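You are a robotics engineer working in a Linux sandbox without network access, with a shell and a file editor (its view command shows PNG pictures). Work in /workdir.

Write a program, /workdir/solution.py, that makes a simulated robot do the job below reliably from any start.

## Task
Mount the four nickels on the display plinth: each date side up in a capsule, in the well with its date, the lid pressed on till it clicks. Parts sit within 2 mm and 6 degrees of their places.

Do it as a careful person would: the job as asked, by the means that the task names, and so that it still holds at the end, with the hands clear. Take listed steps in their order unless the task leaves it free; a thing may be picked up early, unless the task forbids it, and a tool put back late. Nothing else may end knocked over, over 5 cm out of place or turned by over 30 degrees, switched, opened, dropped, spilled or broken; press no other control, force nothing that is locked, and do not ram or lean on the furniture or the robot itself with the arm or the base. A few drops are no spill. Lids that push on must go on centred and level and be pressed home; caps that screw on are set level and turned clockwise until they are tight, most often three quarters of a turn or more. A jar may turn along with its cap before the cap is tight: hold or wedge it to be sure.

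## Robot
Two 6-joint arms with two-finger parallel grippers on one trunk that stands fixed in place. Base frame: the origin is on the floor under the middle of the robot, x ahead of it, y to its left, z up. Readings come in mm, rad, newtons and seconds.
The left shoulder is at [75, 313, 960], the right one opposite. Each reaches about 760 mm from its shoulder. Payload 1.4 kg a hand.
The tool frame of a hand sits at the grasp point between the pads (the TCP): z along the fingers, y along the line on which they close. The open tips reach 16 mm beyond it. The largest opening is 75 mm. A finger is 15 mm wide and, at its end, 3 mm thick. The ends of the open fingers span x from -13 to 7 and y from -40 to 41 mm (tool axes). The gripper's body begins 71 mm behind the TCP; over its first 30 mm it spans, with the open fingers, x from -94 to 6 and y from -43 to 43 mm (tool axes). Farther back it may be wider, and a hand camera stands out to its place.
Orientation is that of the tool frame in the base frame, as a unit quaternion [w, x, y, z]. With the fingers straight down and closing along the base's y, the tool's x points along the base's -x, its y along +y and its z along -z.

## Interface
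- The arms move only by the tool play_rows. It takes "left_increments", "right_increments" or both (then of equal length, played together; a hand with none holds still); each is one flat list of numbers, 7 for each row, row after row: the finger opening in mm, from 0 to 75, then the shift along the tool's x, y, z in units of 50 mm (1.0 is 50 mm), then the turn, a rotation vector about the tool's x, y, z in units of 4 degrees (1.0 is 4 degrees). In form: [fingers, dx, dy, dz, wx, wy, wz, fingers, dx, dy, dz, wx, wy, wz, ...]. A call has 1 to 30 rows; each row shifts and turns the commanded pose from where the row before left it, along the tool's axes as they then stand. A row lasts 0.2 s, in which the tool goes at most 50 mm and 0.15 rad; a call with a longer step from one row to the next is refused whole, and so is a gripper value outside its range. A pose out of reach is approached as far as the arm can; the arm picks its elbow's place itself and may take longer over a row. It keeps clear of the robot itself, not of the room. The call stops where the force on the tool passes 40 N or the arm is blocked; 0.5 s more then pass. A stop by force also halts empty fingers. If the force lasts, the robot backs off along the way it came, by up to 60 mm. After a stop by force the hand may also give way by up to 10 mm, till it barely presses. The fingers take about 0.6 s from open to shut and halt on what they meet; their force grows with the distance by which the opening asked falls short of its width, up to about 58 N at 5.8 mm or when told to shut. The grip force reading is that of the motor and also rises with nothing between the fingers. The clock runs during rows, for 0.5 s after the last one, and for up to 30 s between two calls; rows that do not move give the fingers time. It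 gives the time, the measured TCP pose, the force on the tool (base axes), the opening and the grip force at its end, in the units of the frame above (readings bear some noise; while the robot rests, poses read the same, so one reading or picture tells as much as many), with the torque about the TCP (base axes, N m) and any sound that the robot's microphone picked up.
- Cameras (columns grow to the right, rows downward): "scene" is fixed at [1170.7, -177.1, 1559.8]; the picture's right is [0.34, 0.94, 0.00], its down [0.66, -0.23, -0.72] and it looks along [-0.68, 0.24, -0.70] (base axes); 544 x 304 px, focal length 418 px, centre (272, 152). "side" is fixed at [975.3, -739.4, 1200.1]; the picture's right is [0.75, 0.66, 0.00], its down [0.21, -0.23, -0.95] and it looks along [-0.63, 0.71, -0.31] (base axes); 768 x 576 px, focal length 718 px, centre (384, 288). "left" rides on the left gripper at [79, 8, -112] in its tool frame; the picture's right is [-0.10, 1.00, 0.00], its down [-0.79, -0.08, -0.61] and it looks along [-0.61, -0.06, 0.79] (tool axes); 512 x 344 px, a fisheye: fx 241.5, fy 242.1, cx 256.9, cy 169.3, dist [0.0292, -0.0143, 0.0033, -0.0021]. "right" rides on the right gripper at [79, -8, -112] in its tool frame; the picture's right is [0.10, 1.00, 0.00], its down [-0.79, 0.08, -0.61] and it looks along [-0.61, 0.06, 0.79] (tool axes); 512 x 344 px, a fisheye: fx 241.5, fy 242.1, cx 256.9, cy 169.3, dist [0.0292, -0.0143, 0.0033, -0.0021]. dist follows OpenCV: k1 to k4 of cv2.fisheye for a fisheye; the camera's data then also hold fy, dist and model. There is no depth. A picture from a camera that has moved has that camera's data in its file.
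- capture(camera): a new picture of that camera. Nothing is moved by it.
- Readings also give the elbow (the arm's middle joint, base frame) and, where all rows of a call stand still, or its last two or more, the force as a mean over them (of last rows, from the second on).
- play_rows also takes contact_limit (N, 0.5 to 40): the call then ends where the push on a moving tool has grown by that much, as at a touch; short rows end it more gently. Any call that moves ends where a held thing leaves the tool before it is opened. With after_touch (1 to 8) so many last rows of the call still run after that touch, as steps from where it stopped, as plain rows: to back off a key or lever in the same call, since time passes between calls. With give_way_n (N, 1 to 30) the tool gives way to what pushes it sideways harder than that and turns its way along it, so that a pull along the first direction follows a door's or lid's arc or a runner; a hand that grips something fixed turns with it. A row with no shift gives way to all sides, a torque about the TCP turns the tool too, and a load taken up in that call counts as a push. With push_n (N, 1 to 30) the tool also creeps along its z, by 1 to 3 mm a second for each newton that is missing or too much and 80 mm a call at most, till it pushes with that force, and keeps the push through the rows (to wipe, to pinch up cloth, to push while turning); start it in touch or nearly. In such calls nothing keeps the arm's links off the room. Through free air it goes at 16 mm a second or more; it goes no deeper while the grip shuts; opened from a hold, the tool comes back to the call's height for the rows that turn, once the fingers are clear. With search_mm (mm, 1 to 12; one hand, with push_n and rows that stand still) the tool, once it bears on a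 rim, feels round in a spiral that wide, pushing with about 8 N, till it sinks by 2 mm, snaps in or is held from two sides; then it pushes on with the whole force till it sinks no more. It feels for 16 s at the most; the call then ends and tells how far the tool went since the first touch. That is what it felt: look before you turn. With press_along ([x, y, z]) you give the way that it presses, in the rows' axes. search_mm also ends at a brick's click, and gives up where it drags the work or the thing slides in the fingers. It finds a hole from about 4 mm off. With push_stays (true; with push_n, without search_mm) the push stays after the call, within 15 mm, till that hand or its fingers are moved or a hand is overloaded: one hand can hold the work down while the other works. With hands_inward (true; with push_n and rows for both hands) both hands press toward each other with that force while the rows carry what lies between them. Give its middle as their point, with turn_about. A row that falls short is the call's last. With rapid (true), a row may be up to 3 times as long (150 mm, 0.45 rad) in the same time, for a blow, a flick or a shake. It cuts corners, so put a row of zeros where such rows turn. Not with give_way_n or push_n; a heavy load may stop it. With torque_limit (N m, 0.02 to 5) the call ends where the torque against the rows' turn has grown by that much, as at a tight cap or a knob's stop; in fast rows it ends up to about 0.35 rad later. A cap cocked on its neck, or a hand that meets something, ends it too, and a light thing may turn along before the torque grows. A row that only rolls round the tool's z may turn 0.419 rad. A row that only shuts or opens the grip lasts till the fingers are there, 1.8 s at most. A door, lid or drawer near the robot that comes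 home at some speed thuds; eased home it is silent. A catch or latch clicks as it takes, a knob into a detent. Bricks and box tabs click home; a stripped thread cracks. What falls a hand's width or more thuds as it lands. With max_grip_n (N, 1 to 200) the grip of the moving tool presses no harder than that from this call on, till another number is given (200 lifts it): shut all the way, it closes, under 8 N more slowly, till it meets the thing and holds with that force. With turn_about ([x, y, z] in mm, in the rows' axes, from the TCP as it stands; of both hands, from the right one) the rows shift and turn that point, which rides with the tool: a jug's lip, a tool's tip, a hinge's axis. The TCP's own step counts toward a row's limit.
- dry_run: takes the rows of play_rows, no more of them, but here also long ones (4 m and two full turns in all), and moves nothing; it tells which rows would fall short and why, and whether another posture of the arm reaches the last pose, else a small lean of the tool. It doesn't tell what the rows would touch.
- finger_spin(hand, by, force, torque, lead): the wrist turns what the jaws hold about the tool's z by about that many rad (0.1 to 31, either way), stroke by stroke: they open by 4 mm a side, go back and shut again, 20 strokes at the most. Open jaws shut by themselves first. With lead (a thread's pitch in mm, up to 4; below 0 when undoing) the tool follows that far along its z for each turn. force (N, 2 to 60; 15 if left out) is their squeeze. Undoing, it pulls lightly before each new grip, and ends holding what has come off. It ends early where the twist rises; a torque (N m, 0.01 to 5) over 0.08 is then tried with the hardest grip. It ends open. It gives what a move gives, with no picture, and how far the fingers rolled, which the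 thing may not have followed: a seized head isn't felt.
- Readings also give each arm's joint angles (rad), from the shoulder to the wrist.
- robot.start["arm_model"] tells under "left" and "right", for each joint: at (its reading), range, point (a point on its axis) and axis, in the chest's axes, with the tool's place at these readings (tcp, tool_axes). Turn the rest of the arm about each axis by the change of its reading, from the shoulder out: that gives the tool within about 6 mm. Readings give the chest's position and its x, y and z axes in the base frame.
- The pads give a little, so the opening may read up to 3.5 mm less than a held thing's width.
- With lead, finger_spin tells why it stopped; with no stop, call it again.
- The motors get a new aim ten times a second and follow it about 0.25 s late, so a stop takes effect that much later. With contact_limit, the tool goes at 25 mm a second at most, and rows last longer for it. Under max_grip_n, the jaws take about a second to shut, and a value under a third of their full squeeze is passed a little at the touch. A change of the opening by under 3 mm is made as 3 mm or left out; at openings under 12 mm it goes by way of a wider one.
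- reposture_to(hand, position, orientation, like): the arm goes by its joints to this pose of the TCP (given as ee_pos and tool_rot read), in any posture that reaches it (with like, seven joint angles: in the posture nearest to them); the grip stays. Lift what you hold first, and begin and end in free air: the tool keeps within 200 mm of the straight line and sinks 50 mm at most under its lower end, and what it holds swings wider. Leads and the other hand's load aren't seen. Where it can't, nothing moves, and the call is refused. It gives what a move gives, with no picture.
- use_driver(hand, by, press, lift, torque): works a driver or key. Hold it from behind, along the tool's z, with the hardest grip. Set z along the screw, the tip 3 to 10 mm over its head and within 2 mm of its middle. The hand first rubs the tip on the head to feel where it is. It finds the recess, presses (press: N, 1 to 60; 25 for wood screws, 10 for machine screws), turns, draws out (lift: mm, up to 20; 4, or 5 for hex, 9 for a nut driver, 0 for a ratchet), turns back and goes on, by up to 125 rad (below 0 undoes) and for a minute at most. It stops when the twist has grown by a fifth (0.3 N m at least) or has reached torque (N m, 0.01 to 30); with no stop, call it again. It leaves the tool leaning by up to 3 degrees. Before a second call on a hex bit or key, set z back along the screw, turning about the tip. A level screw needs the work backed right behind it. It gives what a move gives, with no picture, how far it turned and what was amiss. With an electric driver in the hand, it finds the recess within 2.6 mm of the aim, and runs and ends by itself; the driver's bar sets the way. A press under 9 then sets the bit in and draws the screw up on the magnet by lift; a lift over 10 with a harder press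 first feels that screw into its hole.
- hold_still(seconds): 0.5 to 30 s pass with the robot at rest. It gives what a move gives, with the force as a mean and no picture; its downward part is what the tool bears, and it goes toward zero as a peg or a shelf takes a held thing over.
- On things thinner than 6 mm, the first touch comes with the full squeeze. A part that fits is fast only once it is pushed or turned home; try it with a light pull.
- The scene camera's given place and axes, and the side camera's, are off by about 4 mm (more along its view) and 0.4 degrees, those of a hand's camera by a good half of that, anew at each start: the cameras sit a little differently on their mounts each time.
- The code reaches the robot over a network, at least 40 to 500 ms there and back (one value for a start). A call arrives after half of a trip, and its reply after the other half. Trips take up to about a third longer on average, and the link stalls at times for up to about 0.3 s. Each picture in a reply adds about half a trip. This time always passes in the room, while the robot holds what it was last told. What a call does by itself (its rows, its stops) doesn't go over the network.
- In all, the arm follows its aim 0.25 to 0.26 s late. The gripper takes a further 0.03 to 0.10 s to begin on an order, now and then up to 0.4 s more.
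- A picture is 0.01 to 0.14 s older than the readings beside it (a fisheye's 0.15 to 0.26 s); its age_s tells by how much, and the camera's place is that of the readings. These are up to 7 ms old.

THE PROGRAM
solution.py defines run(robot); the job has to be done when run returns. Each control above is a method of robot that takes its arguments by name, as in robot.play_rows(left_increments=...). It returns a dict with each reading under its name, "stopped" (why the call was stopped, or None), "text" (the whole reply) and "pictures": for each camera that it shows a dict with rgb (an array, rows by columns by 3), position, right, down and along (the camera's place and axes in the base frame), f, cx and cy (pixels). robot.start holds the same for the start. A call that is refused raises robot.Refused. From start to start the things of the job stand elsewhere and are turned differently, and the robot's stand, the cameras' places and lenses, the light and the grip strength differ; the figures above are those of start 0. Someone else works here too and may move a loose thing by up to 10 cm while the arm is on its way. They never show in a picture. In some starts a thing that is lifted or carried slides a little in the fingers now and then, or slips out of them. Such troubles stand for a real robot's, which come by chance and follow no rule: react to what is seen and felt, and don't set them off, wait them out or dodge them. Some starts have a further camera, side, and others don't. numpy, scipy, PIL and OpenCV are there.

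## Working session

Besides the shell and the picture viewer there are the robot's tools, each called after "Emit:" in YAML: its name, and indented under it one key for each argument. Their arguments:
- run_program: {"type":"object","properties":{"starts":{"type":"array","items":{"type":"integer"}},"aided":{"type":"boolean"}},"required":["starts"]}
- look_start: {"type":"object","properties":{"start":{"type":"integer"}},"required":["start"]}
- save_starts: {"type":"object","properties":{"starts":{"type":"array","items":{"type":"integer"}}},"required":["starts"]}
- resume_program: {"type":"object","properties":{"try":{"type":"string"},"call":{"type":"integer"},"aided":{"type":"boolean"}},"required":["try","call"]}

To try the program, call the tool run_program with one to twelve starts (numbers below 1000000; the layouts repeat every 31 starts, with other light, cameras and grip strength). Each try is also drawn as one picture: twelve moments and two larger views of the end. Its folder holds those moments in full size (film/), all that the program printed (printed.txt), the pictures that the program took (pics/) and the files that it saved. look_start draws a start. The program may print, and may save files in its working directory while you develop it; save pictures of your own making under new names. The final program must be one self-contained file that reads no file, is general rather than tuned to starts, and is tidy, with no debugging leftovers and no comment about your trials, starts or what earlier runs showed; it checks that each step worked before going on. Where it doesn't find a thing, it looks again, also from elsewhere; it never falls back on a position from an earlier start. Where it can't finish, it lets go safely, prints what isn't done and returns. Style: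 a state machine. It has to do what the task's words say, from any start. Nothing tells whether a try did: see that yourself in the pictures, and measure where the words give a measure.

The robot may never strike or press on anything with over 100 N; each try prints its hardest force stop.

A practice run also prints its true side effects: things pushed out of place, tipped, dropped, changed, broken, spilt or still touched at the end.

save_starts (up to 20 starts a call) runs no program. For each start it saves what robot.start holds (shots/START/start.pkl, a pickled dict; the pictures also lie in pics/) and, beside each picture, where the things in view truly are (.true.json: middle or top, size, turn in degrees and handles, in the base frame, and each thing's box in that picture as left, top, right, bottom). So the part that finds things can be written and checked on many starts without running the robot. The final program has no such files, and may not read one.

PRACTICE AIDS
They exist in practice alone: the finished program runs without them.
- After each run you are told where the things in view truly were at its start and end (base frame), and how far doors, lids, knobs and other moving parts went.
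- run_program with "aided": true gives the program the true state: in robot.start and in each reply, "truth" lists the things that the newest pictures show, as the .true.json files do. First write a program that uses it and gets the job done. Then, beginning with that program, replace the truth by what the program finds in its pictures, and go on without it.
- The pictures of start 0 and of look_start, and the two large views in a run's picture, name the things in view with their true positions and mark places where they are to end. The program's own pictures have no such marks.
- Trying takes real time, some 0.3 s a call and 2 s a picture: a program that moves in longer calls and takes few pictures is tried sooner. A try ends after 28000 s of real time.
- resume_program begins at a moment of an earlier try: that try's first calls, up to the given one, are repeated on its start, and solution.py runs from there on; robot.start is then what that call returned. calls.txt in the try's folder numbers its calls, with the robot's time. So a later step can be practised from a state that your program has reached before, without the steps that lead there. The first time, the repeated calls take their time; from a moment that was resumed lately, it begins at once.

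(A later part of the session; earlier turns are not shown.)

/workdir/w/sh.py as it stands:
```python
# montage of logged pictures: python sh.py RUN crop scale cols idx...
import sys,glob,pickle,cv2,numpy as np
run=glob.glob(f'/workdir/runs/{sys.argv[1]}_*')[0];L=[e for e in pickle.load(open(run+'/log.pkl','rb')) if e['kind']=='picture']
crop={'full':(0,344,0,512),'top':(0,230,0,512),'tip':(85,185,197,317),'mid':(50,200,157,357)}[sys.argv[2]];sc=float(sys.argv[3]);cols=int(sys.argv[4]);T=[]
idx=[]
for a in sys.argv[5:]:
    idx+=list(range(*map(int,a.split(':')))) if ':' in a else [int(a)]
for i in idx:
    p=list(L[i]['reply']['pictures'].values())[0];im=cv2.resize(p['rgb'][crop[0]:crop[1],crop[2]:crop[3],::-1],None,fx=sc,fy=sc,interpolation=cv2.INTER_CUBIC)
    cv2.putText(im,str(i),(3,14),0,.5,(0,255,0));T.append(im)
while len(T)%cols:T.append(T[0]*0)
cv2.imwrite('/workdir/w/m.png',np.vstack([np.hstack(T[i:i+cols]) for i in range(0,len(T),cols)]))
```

```bash
cd /workdir; cat > w/o.sh <<'E'
# compact view of a run's log: o.sh RUN [extra grep -v patterns]
f=$(ls -d /workdir/runs/$1*)/out.txt
awk '/^  picture/{printf "[%s] ",$2;next} /^  (play|reposture)/{ if (P=="" && $0 !~ /op [0-9.]+ [0-9.]+ +[a-zA-Z]/) next; sub(/lag.*\] F/,"F")} /^  locate/{ if (L=="") {printf "%s/%s ",$3,$4; next}} {print}' P=$P L=$L $f | cut -c1-230
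E
sh w/o.sh 012_start22 | head -40;  sh w/o.sh 012_start1 | head -50; python w/sh.py 012_start22 top .7 4 14:22 2>/dev/null || (sed -i 's/{sys.argv\[1\]}_\*/{sys.argv[1]}*/' w/sh.py; python w/sh.py 012_start22 top .7 4 13:21)
```

```text
[0] [1] [2]   calibrate 0.59 [-0.19  1.3   0.66] -0.23
[3] [4] [5]   calibrate 0.89 [ 3.06 -1.12 -2.52] -0.07
PICK capsule left capsule [-28. -30.  17.]
[6] 250/0.96   sight capsule 96 1.0 [-0.01 -0.  ] [ 0.06 -0.29] -> [-28.01 -30.    17.  ]
[7] 223/0.89 MISS [-1.14  0.33 -1.07]
  sight capsule 96 1.0 [ 0.01 -0.02] [ 0.05 -0.29] -> [-28.   -30.02  17.  ]
[8] 206/0.85 MISS [ 0.28 -0.16 -1.19]
[9] 209/0.85 MISS [-1.61 -0.36  1.82]
[10] 212/0.87 MISS [ 0.31 -0.64 -0.87]
  sight capsule 96 1.0 [0.02 0.05] [ 0.03 -0.28] -> [-27.99 -29.97  17.  ]
HELD [ 0.75  0.   -1.07]
OFFSET 1 [0.99 0.11 0.  ]
PUT capsule left plinth [-74.01  12.11  17.8 ]
[11] 112/0.88   held capsule 81 1.0 [-0.05  0.28] [ 0.01 -0.19] -> [-28.04 -29.69  17.  ]
[12] 82/0.87 MISS [0.19 0.98 1.35]
  held capsule 81 1.0 [-0.01 -0.  ] [ 0.02 -0.21] -> [-27.99 -29.97  17.  ]
[13] 83/0.84 MISS [1.04 0.78 1.45]
[14] 80/0.83 MISS [0.7  1.34 1.24]
[15] 76/0.83 MISS [0.2  1.25 1.15]
[16] 80/0.86 MISS [-0.87  0.15  0.28]
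[17] 78/0.89 MISS [0.6  1.92 1.34]
[18] 78/0.84 MISS [-0.84  0.11  0.32]
[19] 99/0.83   sight capsule 91 1.0 [-2.02 -0.18] [ 0.15 -0.15] -> [-76.02  11.93  15.5 ]
TRUTH [('coin capsule', [-0.4, -1.2, 18.0], 0)]
PICK capsule left plinth [-76.02  11.93  15.5 ]
[20] 121/0.53 122/0.54 Traceback (most recent call last):
  File "solution.py", line 6, in run
    try: main(robot)
         ~~~~^^^^^^^
  File "solution.py", line 24, in main
    J.pick(a,OVERHEAD,c);J.put(a,P,w.place+CAPSULE.released*UP,CAPSULE.ends,.5);truth(w)
    ~~~~~~^^^^^^^^^^^^^^
  File "/workdir/w/lib.py", line 657, in pick
    sight(arm, part, self.visit(arm, board, part.place))
                     ~~~~~~~~~~^^^^^^^^^^^^^^^^^^^^^^^^
  File "/workdir/w/lib.py", line 633, in visit
    view = self.look(arm, board, 110)
  File "/workdir/w/lib.py", line 625, in look
    raise Trouble(f"the {board.name} board is not seen")
lib.Trouble: the plinth board is not seen
[0] [1] [2]   calibrate 0.55 [ 2.85 -0.24 -4.09] -0.05
[3] [4] [5]   calibrate 0.9 [-4.41  0.81  4.55] -0.17
PICK capsule left capsule [-28. -30.  17.]
[6] 261/0.97   sight capsule 63 0.9 [ 0.04 -0.08] [ 0.06 -0.16] -> [-27.96 -30.08  17.  ]
[7] 233/0.87 MISS [-0.99  0.73 -1.77]
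  sight capsule 96 1.0 [-0.01  0.  ] [ 0.02 -0.26] -> [-27.97 -30.08  17.  ]
[8] 229/0.86 MISS [0.23 0.13 0.29]
  sight capsule 96 1.0 [0.04 0.01] [ 0.02 -0.28] -> [-27.92 -30.07  17.  ]
HELD [-0.24  0.   -2.14]
OFFSET 1 [-0.97 -0.25  0.  ]
PUT capsule left plinth [-75.97  11.75  17.8 ]
[9] 170/0.9   held capsule 76 0.92 [0.19 0.1 ] [ 0.   -0.18] -> [-27.74 -29.97  17.  ]
[10] 126/0.83 MISS [0.75 1.71 1.79]
  held capsule 76 0.92 [-0.  0.] [ 0.01 -0.19] -> [-27.92 -30.07  17.  ]
[11] 121/0.82 MISS [-0.32  0.3   1.19]
[12] 121/0.81 MISS [0.09 0.04 0.81]
[13] 179/0.9   sight capsule 88 1.0 [0.17 0.2 ] [ 0.12 -0.17] -> [-75.8   11.95  15.5 ]
TRUTH [('coin capsule', [0.0, 0.0, 18.0], 0)]
PICK capsule left plinth [-75.8   11.95  15.5 ]
[14] 170/0.87   sight capsule 96 1.0 [-0.08 -0.12] [ 0.11 -0.24] -> [-75.88  11.83  15.5 ]
[15] 116/0.79 MISS [-0.23  1.17 -0.95]
  sight capsule 96 1.0 [ 0.22 -0.06] [ 0.08 -0.2 ] -> [-75.65  11.76  15.5 ]
[16] 110/0.82 MISS [-1.84  0.58  2.08]
[17] 121/0.87 MISS [0.41 0.22 2.19]
[18] 127/0.89 MISS [ 0.96 -0.05  2.43]
[19] 124/0.88 MISS [1.32 0.65 2.17]
[20] 120/0.85 MISS [0.49 0.3  2.3 ]
[21] 122/0.87 MISS [-0.4   0.09  2.3 ]
[22] 105/0.77 MISS [0.45 1.13 1.97]
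[23] 110/0.81 MISS [-0.14  1.31  2.22]
[24] 107/0.76 MISS [0.07 0.69 2.08]
[25] 110/0.86 MISS [0.69 2.48 2.31]
Traceback (most recent call last):
  File "solution.py", line 6, in run
    try: main(robot)
         ~~~~^^^^^^^
  File "solution.py", line 24, in main
    J.pick(a,OVERHEAD,c);J.put(a,P,w.place+CAPSULE.released*UP,CAPSULE.ends,.5);truth(w)
    ~~~~~~^^^^^^^^^^^^^^
  File "/workdir/w/lib.py", line 660, in pick
    sight(arm, part, self.steer(arm, board, part.place + kind.grip * UP, 1.5, 0.8))
                     ~~~~~~~~~~^^^^^^^^^^^^^^^^^^^^^^^^^^^^^^^^^^^^^^^^^^^^^^^^^^^
  File "/workdir/w/lib.py", line 648, in steer
    raise Trouble("the hand does not settle")
lib.Trouble: the hand does not settle
```

View /workdir/w/m.png

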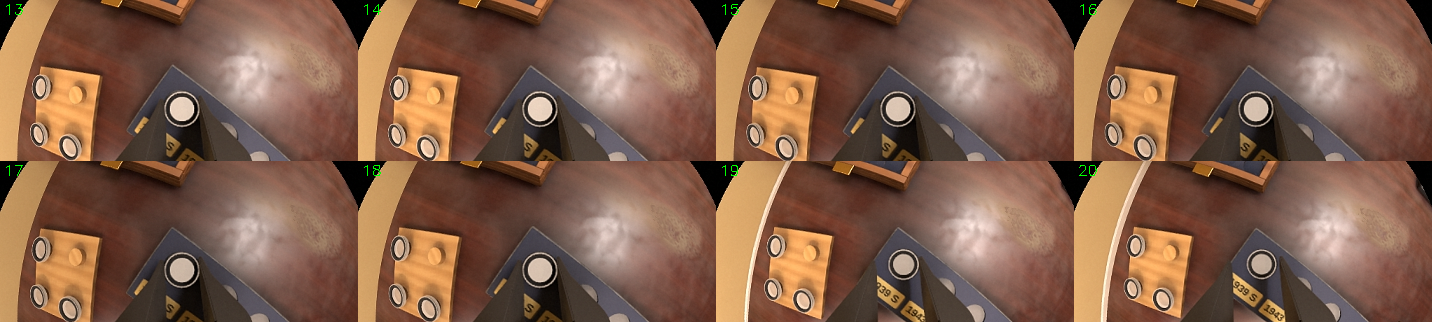

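```bash
cd /workdir; ls; ls runs w src; wc -l src/*.py; cat w/build.sh; cat src/a_geom.py src/b_vision.py
```

```text
pics
runs
shots
solution.py
src
start0
w
runs:
003_start1
004_start1
005_start1
006_start1
007_start1
008_start1
009_start1
010_start1
011_start1
012_start1
012_start22

src:
a_geom.py
b_vision.py
c_things.py
d_chain.py
e_arm.py
f_world.py
g_job.py
y_dev.py

w:
__pycache__
a.png
build.sh
cal.pkl
cal.py
cal2.py
cal3.py
cal4.py
common.py
exp.py
feas.py
fing.py
kin.py
l0.png
l1.png
lay.py
lays.pkl
lays.py
lib.py
m.png
m1.py
m2.py
m3.py
o.sh
plot.py
reach.py
sh.py
short.py
t1.py
v0.py
v1.py
   46 src/a_geom.py
  162 src/b_vision.py
   61 src/c_things.py
   52 src/d_chain.py
  195 src/e_arm.py
   52 src/f_world.py
  132 src/g_job.py
   40 src/y_dev.py
  740 total
cd /workdir/src; cat [a-y]_*.py > /workdir/w/lib.py
"""Mount four nickels on the display plinth: capsule, coin and lid for each dated well."""
import cv2
import numpy as np
from scipy import fft
from scipy.spatial.transform import Rotation

# ------------------------------------------------------------------ geometry (mm, rad)

UP = np.array([0.0, 0.0, 1.0])


def frame(position=(0, 0, 0), turn=(0, 0, 0)):
    """A 4x4 pose from a position and a rotation vector or matrix."""
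    pose = np.eye(4)
    pose[:3, :3] = turn if np.ndim(turn) == 2 else Rotation.from_rotvec(turn).as_matrix()
    pose[:3, 3] = position
    return pose


def inverse(pose):
    return frame(-pose[:3, 3] @ pose[:3, :3], pose[:3, :3].T)


def transform(pose, points):
    return np.asarray(points, float) @ pose[:3, :3].T + pose[:3, 3]


def turn_of(pose):
    return Rotation.from_matrix(pose[:3, :3]).as_rotvec()


def difference(goal, pose):
    """Shift and turn, in the outer frame, that take pose to goal."""
    return np.r_[goal[:3, 3] - pose[:3, 3], turn_of(goal @ inverse(pose))]


def heading(vector):
    return np.arctan2(vector[1], vector[0])


def wrap(angle):
    return (angle + np.pi) % (2 * np.pi) - np.pi


def length(vector):
    return float(np.linalg.norm(vector))


# ------------------------------------------------------------------ vision
# An edge model is an array with one row for each point of an outline: place (3), tangent (3, counter-
# clockwise from above), colour weights (3, higher inside; all zero: any step), side (+1: seen only where the outline faces
# the camera, -1: only where it faces away) and group (outlines that share one blur allowance).

GROUPS = 5


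def outline(points, tangents, contrast, group, side=0):
    return np.c_[points, tangents, np.tile([*contrast, side, group], (len(points), 1))]


def polyline(corners, contrast, group, spacing=2.5, inset=1.5):
    parts = []
    for start, end in zip(np.array(corners[:-1], float), np.array(corners[1:], float)):
        span = length(end - start)
        along = np.linspace(inset, span - inset, max(2, int(span / spacing)))
        tangent = (end - start) / span
        parts.append(outline(start + along[:, None] * tangent, np.tile(tangent, (len(along), 1)), contrast, group))
    return np.vstack(parts)


def rectangle(centre, width, depth, contrast, group):
    signs = [(1, 1), (-1, 1), (-1, -1), (1, -1), (1, 1)]
    return polyline([np.add(centre, (a * width / 2, b * depth / 2, 0)) for a, b in signs], contrast, group)


def circle(centre, radius, contrast, group, side=0, count=48):
    angle = np.arange(count) * 2 * np.pi / count
    outward = np.c_[np.cos(angle), np.sin(angle), np.zeros(count)]
    return outline(centre + radius * outward, np.cross(UP, outward), contrast, group, side)


class View:
    """A picture with its lens, its given pose and a mask of the pixels that show nothing of use."""

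    def __init__(self, picture):
        self.lens = picture
        self.pose = frame(picture["position"], Rotation.from_matrix(
            np.array([picture["right"], picture["down"], picture["along"]]).T).as_matrix())
        self.rgb = cv2.GaussianBlur(picture["rgb"].astype(np.float32), (0, 0), 0.7)
        self.hidden = cv2.dilate((cv2.blur(self.rgb.max(2), (5, 5)) < 4).astype(np.uint8), np.ones((9, 9)))

    def project(self, points):
        """Pixels of points given in the camera's frame."""
        lens = self.lens
        if "dist" in lens:
            radius = np.hypot(points[..., 0], points[..., 1]) + 1e-9
            angle = np.minimum(np.arctan2(radius, points[..., 2]), 1.4)
            scale = angle * np.polyval([*lens["dist"][::-1], 1], angle ** 2) / radius
        else:
            scale = 1 / np.maximum(points[..., 2], 1.0)
        focal = np.array([lens["f"], lens.get("fy", lens["f"])])
        return points[..., :2] * scale[..., None] * focal + [lens["cx"] - 0.5, lens["cy"] - 0.5]

    def sample(self, pixels):
        return cv2.remap(self.rgb, pixels.astype(np.float32), None, cv2.INTER_LINEAR, borderMode=cv2.BORDER_REPLICATE)

    def shows(self, pixels):
        rows, columns = self.hidden.shape
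        inside = (pixels > 3).all(-1) & (pixels < [columns - 4, rows - 4]).all(-1)
        index = np.where(inside[..., None], pixels, 0).round().astype(int)
        return inside & (self.hidden[index[..., 1], index[..., 0]] == 0)

    def hide(self, points, margin=3):
        """Masks the hull of points given in the camera's frame."""
        hull = cv2.convexHull(self.project(points).round().astype(np.int32))
        cv2.fillConvexPoly(self.hidden, hull, 1)
        cv2.polylines(self.hidden, [hull], True, 1, 2 * margin)

    def find_edges(self, model, to_camera, reach):
        """Looks across each model edge, up to reach pixels away, for the step in colour that it makes."""
        place, tangent, contrast = model[:, :3], model[:, 3:6], model[:, 6:9]
        pixels = self.project(transform(to_camera, place))
        along = self.project(transform(to_camera, place + 0.1 * tangent)) - pixels
        outward = along[:, ::-1] * [-1, 1] / (np.linalg.norm(along, axis=1)[:, None] + 1e-9)
        facing = ((inverse(to_camera)[:3, 3] - place) * np.cross(tangent, UP)).sum(1)
        visible = self.shows(pixels) & (facing * model[:, 9] >= 0)
        offsets = np.arange(-reach - 1, reach + 1.01, 0.5)
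        profile = self.sample(pixels[:, None] + offsets[:, None] * outward[:, None])
        step = profile[:, :-2] - profile[:, 2:]
        step = np.where(contrast.any(1)[:, None], (step * contrast[:, None]).sum(2), np.sqrt((step ** 2).mean(2)))
        before, middle, after, offsets = step[:, :-2], step[:, 1:-1], step[:, 2:], offsets[2:-2]
        merit = np.where((middle >= before) & (middle > after), middle, 0) * np.exp(-0.5 * (offsets / reach) ** 2)
        best = np.arange(len(model)), merit.argmax(1)
        bend = np.minimum(before[best] - 2 * middle[best] + after[best], -1e-6)
        offset = offsets[best[1]] + np.clip(0.25 * (before[best] - after[best]) / bend, -0.5, 0.5)
        strength = np.where(visible & (merit[best] > 2.5), np.minimum(middle[best] / 15, 1), 0)
        return pixels + offset[:, None] * outward, outward, strength, visible


class Fit:
    """The rigid motion of a model that lays its edges best on one or more pictures.

    shots holds (view, model, model-to-camera pose); spread is how far the model may be off (three shifts,
    three turns about pivot); reaches are the widths in pixels of the successive edge searches.
    """

    def __init__(self, shots, spread, reaches, pivot=(0, 0, 0)):
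        self.pivot, self.spread = np.array(pivot, float), np.array(spread, float)
        state = np.zeros(6 + GROUPS)
        for reach in reaches:
            found = [view.find_edges(model, pose @ self.motion_of(state), reach) for view, model, pose in shots]
            strength, visible = (np.concatenate([edges[k] for edges in found]) for k in (2, 3))
            prior = 1 / np.r_[self.spread, np.full(GROUPS, 0.4 / reach)] ** 2
            misses = self.misses(shots, found, state)
            slope = np.array([self.misses(shots, found, state + 1e-4 * unit) - misses
                              for unit in np.eye(len(state))]).T / 1e-4
            for _ in range(5):
                weight = strength / (1 + (misses / max(0.35, 0.2 * reach)) ** 2)
                change = -np.linalg.solve(slope.T @ (slope * weight[:, None]) + np.diag(prior),
                                          slope.T @ (weight * misses) + prior * state)
                state, misses = state + change, misses + slope @ change
        self.state, self.motion = state, self.motion_of(state)
        self.agreeing = (np.abs(misses) < 0.7) & (strength > 0)
        self.count = int(self.agreeing.sum())
        self.share = self.count / max(1, visible.sum())
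        self.found, self.residual = found, misses  # DEV

    def motion_of(self, state):
        return frame(self.pivot + state[:3], state[3:6]) @ frame(-self.pivot)

    def misses(self, shots, found, state):
        motion = self.motion_of(state)
        return np.concatenate([
            ((view.project(transform(pose @ motion, model[:, :3])) - edges[0]) * edges[1]).sum(1)
            + state[6 + model[:, 10].astype(int)] for (view, model, pose), edges in zip(shots, found)])


def search(view, camera, model, centre, span, yaws, cell):
    """The score and the best level pose of a model within span of centre; an edge that fails to show counts against."""
    size = fft.next_fast_len(int(2 * (span + np.abs(model[:, :2]).max() + 20) / cell))
    axis = (np.arange(2 * size) - size) * cell / 2
    x, y = np.meshgrid(axis, axis, indexing="ij")
    layers = []
    for group in np.unique(model[:, 10]):
        edges = model[model[:, 10] == group]
        ground = np.stack([x, y, np.full_like(x, edges[:, 2].mean())], -1) + centre
        pixels = view.project(transform(inverse(camera), ground))
        shade = cv2.GaussianBlur(view.sample(pixels) @ edges[0, 6:9].astype(np.float32), (0, 0), 1.6)[::2, ::2]
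        fall_x, fall_y = np.gradient(-shade)
        shown = view.shows(pixels[::2, ::2])
        fall = (fall_x + 1j * fall_y) * shown
        layers.append((fft.fft2((fall / (np.abs(fall) + 6)).astype(np.complex64)), edges, 1))
    layers.append((fft.fft2(shown.astype(np.complex64)), model, 0))
    allowed = np.hypot(x, y)[::2, ::2] <= span
    best = (-np.inf, None)
    for yaw in yaws:
        total = 0
        for spectrum, edges, directed in layers:
            place = (edges[:, 0] + 1j * edges[:, 1]) * np.exp(1j * yaw) / cell
            kernel = np.zeros((size, size), np.complex64)
            np.add.at(kernel, (place.real.round().astype(int), place.imag.round().astype(int)),
                      (edges[:, 4] - 1j * edges[:, 3]) * np.exp(1j * yaw) if directed else -0.2)
            total = total + spectrum * np.conj(fft.fft2(kernel))
        score = np.where(allowed, fft.ifft2(total).real, -len(model)) / len(model)
        i, j = np.unravel_index(score.argmax(), score.shape)
        if score[i, j] > best[0]:
            best = (float(score[i, j]), frame(np.add(centre, (axis[2 * i], axis[2 * j], 0)), yaw * UP))
    return best
```

```bash
cd /workdir; cat src/c_things.py src/d_chain.py src/e_arm.py
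```

```text
# ------------------------------------------------------------------ the things of the job
# A board's frame lies under its middle on the table, x along its length. A part's place is the middle of its underside.

TABLE_HEIGHT = 760.0
RED, BLUE, YELLOW, BLUISH = (1, 0, 0), (0, 0, 1), (0.7, 0.7, -1.4), (-1, -0.3, 1.3)
LIGHT, DARK, ANY = (0.33, 0.34, 0.33), (-0.33, -0.34, -0.33), (0, 0, 0)
ROW = (-75, -25, 25, 75)
SQUARE = ((-28, -30), (-28, 30), (28, -30), (28, 30))
PLINTH_TOP, WELL_RADIUS, WELL_DEPTH, BOARD_TOP, PEDESTAL_TOP = 18.0, 15.9, 2.1, 6.7, 19.0


class Kind:
    """Sizes of a part, and the heights of its underside at which it waits, is let go and ends."""

    def __init__(self, name, radius, height, grip, waits, released, ends, rings):
        self.name, self.radius, self.height, self.grip = name, radius, height, grip
        self.waits, self.released, self.ends = waits, released, ends
        self.edges = np.vstack([circle((0, 0, z), r, contrast, 2 + k) for k, (r, z, contrast) in enumerate(rings)])

    def hull(self, margin=0.5):
        return np.vstack([circle((0, 0, z), self.radius + margin, ANY, 0, count=16)[:, :3] for z in (0, self.height)])


CAPSULE = Kind("capsule", 15.5, 6, 2.8, 17.0, 17.8, 15.5, [(10.9, 5.5, LIGHT), (14.6, 5.7, DARK)])
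COIN = Kind("coin", 10.6, 2, -0.2, 19.0, 22.5, 18.0, [(10.6, 2, ANY)])
LID = Kind("lid", 17.3, 4, 0.0, 19.0, 22.3, 18.5, [(17.3, 3, LIGHT), (15.6, 3, DARK)])


class Part:
    def __init__(self, kind, board, place):
        self.kind, self.board, self.place = kind, board, np.array(place, float)

    def position(self):
        return transform(self.board.pose, self.place)


class Board:
    def __init__(self, name):
        self.name, self.pose, self.parts = name, None, []
        self.size = {"plinth": (210, 80), "coin": (200, 62)}.get(name, (100, 110))
        for kind, seats in ((COIN, [(x, 12) for x in ROW]), (CAPSULE, SQUARE), (LID, SQUARE)):
            if kind.name == name:
                self.parts = [Part(kind, self, (*seat, kind.waits)) for seat in seats]

    def edges(self):
        """What shows of the board, with the parts that it now carries."""
        if self.name == "plinth":
            edges = [rectangle((x, -24, PLINTH_TOP), 44, 18, RED, 0) for x in ROW]
            edges.append(rectangle((0, 0, PLINTH_TOP), 208.4, 78.4, BLUISH, 3)[::2])
            for x in ROW:
                if all(length(part.place[:2] - (x, 12)) > 25 for part in self.parts):
                    edges.append(circle((x, 12, PLINTH_TOP), WELL_RADIUS, RED, 1, 1))
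                    edges.append(circle((x, 12, PLINTH_TOP - WELL_DEPTH), WELL_RADIUS, RED, 2, -1))
            return np.vstack(edges)
        rim = rectangle((0, 0, BOARD_TOP), *self.size, YELLOW, 0)
        if self.name == "coin":
            return np.vstack([rectangle((x, -20, BOARD_TOP), 44, 18, BLUE, 1) for x in ROW] + [rim[rim[:, 1] > -7]])
        rings = [part.kind.edges[::2] + np.r_[part.place, np.zeros(8)] for part in self.parts if part.kind.name == self.name]
        return np.vstack([rim] + rings)


# ------------------------------------------------------------------ kinematics

JOINTS = [0, 1, 3, 4, 5, 6]     # of the seven readings: base, shoulder, elbow, wrist pitch, wrist yaw, roll
STRAIGHTEST_ELBOW = 0.4


def tool_turn(yaw, tilt):
    """Tool axes with the closing line level; a positive tilt leans the fingers toward yaw, away from the camera."""
    return Rotation.from_euler("ZY", [yaw, -tilt]).as_matrix() @ np.diag([-1.0, 1.0, -1.0])


class Chain:
    def __init__(self, model, chest):
        self.zero = np.array(model["at"])[JOINTS]
        self.limits = np.array(model["range"])[JOINTS]
        self.points = transform(chest, model["point"])[JOINTS]
        axes = np.array(model["axis"])[JOINTS] @ chest[:3, :3].T
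        self.axes = axes / np.linalg.norm(axes, axis=1)[:, None]
        self.tool = chest @ frame(model["tcp"], Rotation.from_matrix(np.array(model["tool_axes"]).T).as_matrix())

    def forward(self, joints, point=(0, 0, 0)):
        """Pose of a point of the tool, and its Jacobian."""
        link, axes, points = np.eye(4), [], []
        turns = Rotation.from_rotvec(self.axes * (joints - self.zero)[:, None]).as_matrix()
        for axis, origin, turn in zip(self.axes, self.points, turns):
            axes.append(link[:3, :3] @ axis)
            points.append(transform(link, origin))
            link = link @ frame(origin - turn @ origin, turn)
        pose = link @ self.tool @ frame(point)
        return pose, np.vstack([np.cross(axes, pose[:3, 3] - points).T, np.transpose(axes)])

    def allows(self, joints, margin):
        return bool(np.all((joints > self.limits[:, 0] + margin) & (joints < self.limits[:, 1] - margin)))

    def solve(self, goal, joints, point=(0, 0, 0), roll=None):
        """Joints for a pose of a point of the tool, or None. With roll, that joint is set and the yaw left free."""
        joints, scale = np.array(joints, float), np.array([1, 1, 1, 300, 300, 300])
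        for _ in range(40):
            pose, jacobian = self.forward(joints, point)
            error = difference(goal, pose)
            if roll is not None:
                error[3:] = np.cross(pose[:3, :3] @ goal[2, :3], UP)
                error[5], jacobian[5] = roll - joints[5], np.eye(6)[5]
            error, jacobian = error * scale, jacobian * scale[:, None]
            if np.abs(error).max() < 0.002:
                return joints
            step = np.linalg.solve(jacobian.T @ jacobian + np.eye(6), jacobian.T @ error)
            joints = joints + step * min(1, 0.3 / np.abs(step).max())
            joints[2] = max(joints[2], STRAIGHTEST_ELBOW)
        return None


# ------------------------------------------------------------------ one arm

FRICTION = np.array([4.5, 14.0, 7.5, 10.5, 9.5, 10.0]) * 1e-3     # how far a joint trails its aim
LEAST_LIFT = np.array([5.0, 8.0, 8.0, 12.0, 10.0, 10.0]) * 1e-3
STIFFNESS = np.array([80.0, 80.0, 80.0, 10.0, 10.0, 10.0]) * 1e3  # N mm per rad
FINGER_BACK = np.array([(6.2, 0.5, 13.7), (6.2, 2.3, 13.7), (6.9, 7.1, -14.2), (6.1, 21.7, -47.3)])
FINGER_PAD = np.array([(-33.4, 0, -27.3), (-20.1, 0, -2.3), (-8.3, 0, 11.7)])


class Trouble(Exception):
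    """A step did not work out."""


class Stance:
    """A way to hold the tool. Its tip is the corner of the fingers' ends that then lies lowest."""

    def __init__(self, tilt_degrees, roll):
        self.tilt, self.roll = np.radians(tilt_degrees), roll
        self.tip = np.array([np.clip(tilt_degrees, -7.0, 6.3), 0, 15.3])
        self.level = tool_turn(0, self.tilt).T


UPRIGHT = Stance(0, 0.0)
OVERHEAD = Stance(-30, 1.9)     # the camera looks straight down on the fingertips
OUTWARD = Stance(36, 0.0)       # reaches farther, with a flatter view


def finger_edges(opening):
    parts = []
    for side in (-1, 1):
        for corners in (FINGER_BACK, FINGER_PAD):
            parts.append(polyline(((corners + (0, opening / 2, 0)) * (1, side, 1))[::-side], (-1, 0, 0), 0, 1.5, 0.4))
    return np.vstack(parts)


class Arm:
    """Joint-level control. The true joints are taken to be the read ones plus a bias that the camera measures."""

    def __init__(self, robot, hand):
        self.robot, self.hand, self.reading = robot, hand, robot.start
        self.side = 1 if hand == "left" else -1
        chest = frame(self.reading["chest position"], np.transpose(self.reading["chest axes"]))
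        self.chain = Chain(robot.start["arm_model"][hand], chest)
        self.base = self.chain.points[0]
        self.bias, self.sag = np.zeros(6), np.zeros(6)
        self.settled, self.settled_bias = 0, self.bias
        self.held, self.held_at = None, None
        self.use(UPRIGHT)
        self.opening = 75.0
        self.aim = self.joints()
        self.mount = inverse(self.read_pose()) @ View(self.reading["pictures"][hand]).pose

    def read(self, name):
        return self.reading[f"{self.hand}_{name}"]

    def read_pose(self):
        w, *xyz = self.read("tool_rot")
        return frame(self.read("ee_pos"), Rotation.from_quat([*xyz, w]).as_matrix())

    def joints(self):
        """The read joints, sharpened by the tool position, which is read more finely."""
        joints = np.array(self.read("joint angles"))[JOINTS]
        pose, jacobian = self.chain.forward(joints)
        miss = self.read_pose()[:3, 3] - pose[:3, 3]
        return joints + np.linalg.lstsq(np.vstack([jacobian[:3], 200 * np.eye(6)]), np.r_[miss, np.zeros(6)])[0]

    def now(self):
        return self.joints() + self.bias

    def use(self, stance):
        self.stance, self.tip = stance, stance.tip

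    def pose(self, point=None):
        return self.chain.forward(self.now(), self.tip if point is None else point)[0]

    def solve(self, position, stance, point=None):
        """True joints that put the tip, or another point of the tool, at position; None where out of reach."""
        roll = -self.side * stance.roll
        guess = [-heading(position - self.base), 0.8, 1.2, 1.0, np.pi / 2, roll]
        goal = frame(position, tool_turn(0, stance.tilt))
        joints = self.chain.solve(goal, guess, stance.tip if point is None else point, roll)
        return joints if joints is not None and self.chain.allows(joints - self.bias, 0.04) else None

    def reaches(self, position, stance):
        """Whether the arm can work at position with room to spare."""
        away = (position - self.base) * (1, 1, 0)
        return all(self.solve(position + 8 * away / length(away) + rise * UP, stance) is not None for rise in (0, 35))

    def joints_for(self, position, point=None):
        joints = self.solve(position, self.stance, point)
        if joints is None:
            raise Trouble(f"the {self.hand} arm does not reach {position.round()}")
        return joints

    def play(self, aims, **options):
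        """One row for each set of joint aims."""
        self.settled = 0
        for first in range(0, len(aims), 30):
            rows = []
            for aim in aims[first:first + 30]:
                step = inverse(self.chain.forward(self.aim)[0]) @ self.chain.forward(aim)[0]
                rows += [self.opening, *step[:3, 3] / 50, *turn_of(step) / np.radians(4)]
                self.aim = np.array(aim)
            self.reading = self.robot.play_rows(**{f"{self.hand}_increments": [float(v) for v in rows]}, **options)
            trace("play", self)  # DEV

    def reposture(self, joints):
        pose = self.chain.forward(joints)[0]
        *xyz, w = Rotation.from_matrix(pose[:3, :3]).as_quat().tolist()
        self.reading = self.robot.reposture_to(hand=self.hand, position=pose[:3, 3].tolist(), orientation=[w, *xyz],
                                               like=np.insert(joints, 2, 0).tolist())
        self.aim = np.array(joints)
        trace("reposture", self)  # DEV

    def ramp(self, aims, pace):
        """Rows from the present aim through the given ones, at most pace mm each."""
        rows, last = [], self.aim
        for aim in aims:
            gap = difference(self.chain.forward(aim)[0], self.chain.forward(last)[0])
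            count = int(max(length(gap[:3]) / pace, length(gap[3:]) / 0.11, np.abs(aim - last).max() / 0.15)) + 1
            rows += list(np.linspace(last, aim, count + 1)[1:])
            last = aim
        return rows

    def move(self, *stops, pace=30, **options):
        """Goes through true joint positions, to within some millimetres."""
        self.play(self.ramp([joints - self.bias + self.sag for joints in stops], pace), **options)

    def travel(self, position, height):
        """Rises to height, swings round the arm's base to above position and stays at that height."""
        start = self.pose()[:3, 3] - self.base
        end = position - self.base
        stops = []
        for share in np.linspace(0, 1, int(length((end - start)[:2]) / 60) + 2):
            radius = (1 - share) * length(start[:2]) + share * length(end[:2])
            angle = heading(start) + share * wrap(heading(end) - heading(start))
            stops.append(self.joints_for((self.base + radius * np.array([np.cos(angle), np.sin(angle), 0])) * (1, 1, 0)
                                         + height * UP))
        self.move(*stops, pace=25)

    def rise(self, distance):
        self.move(self.joints_for(self.pose()[:3, 3] + distance * UP), pace=12)

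    def settle(self, position, point=None):
        """Comes down onto a place so that every joint arrives from the same side, trailing its aim as it did before."""
        goal = self.joints_for(position, point)
        way = np.array([1, -1, -1, 1, self.side, self.side])
        if self.settled:
            gain = 1.0 if self.settled == 1 else 0.7
            self.sag += gain * (self.aim - self.now() + self.bias + way * FRICTION - self.sag)
            self.sag -= (1 - gain) * (self.settled_bias - self.bias)
        lift = self.joints_for(position + 5 * UP, point) - goal
        lift = way * (np.maximum(way * lift, LEAST_LIFT) + 2 * FRICTION)
        aim = goal - self.bias + self.sag - way * FRICTION
        count, self.settled_bias = self.settled + 1, self.bias
        self.play(self.ramp([aim + lift], 12) + list(np.linspace(aim + lift, aim, 8)))
        self.settled = count

    def exert(self, joints, force, torque=(0, 0, 0)):
        """The aim that holds the arm at true joints while its tip exerts a force and a torque."""
        load = self.chain.forward(joints, self.tip)[1].T @ np.r_[force, torque] / STIFFNESS
        return joints - self.bias + self.sag + load + FRICTION * np.clip(load / FRICTION, -1, 1)

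    def grip(self, opening, **options):
        self.opening = float(opening)
        self.play([self.aim], **options)

    def view(self):
        """A new picture from the hand's camera, with the gripper masked."""
        view = self.bare_view()
        opening = self.read("opening")
        for side in (-1, 1):
            for corners in ([*FINGER_BACK[:3], *FINGER_PAD[1:]], [*FINGER_BACK[2:], *FINGER_PAD[:2], (6, 32, -62), (-45, 0, -62)]):
                view.hide(transform(inverse(self.mount), (np.array(corners) + (0, opening / 2, 0)) * (1, side, 1)))
        view.hidden[230:] = 1
        return view

    def bare_view(self):
        reply = self.robot.capture(camera=self.hand)
        trace("picture", self, reply)  # DEV
        return View(reply["pictures"][self.hand])

    def calibrate(self):
        """Finds where the camera sits, from the outline of the fingers at three openings."""
        shots = []
        for opening in (20, 45, 75):
            self.opening = opening
            self.play([self.aim] * 3)
            shots.append((self.bare_view(), finger_edges(self.read("opening")), inverse(self.mount)))
        fit = Fit(shots, [4, 4, 4, 1e-4, 1e-4, 1e-4], (12, 9, 6, 4, 3, 2, 2))
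        self.mount = inverse(fit.motion) @ self.mount
        trace("calibrate", self, fit)  # DEV
        return fit.share > 0.5
```

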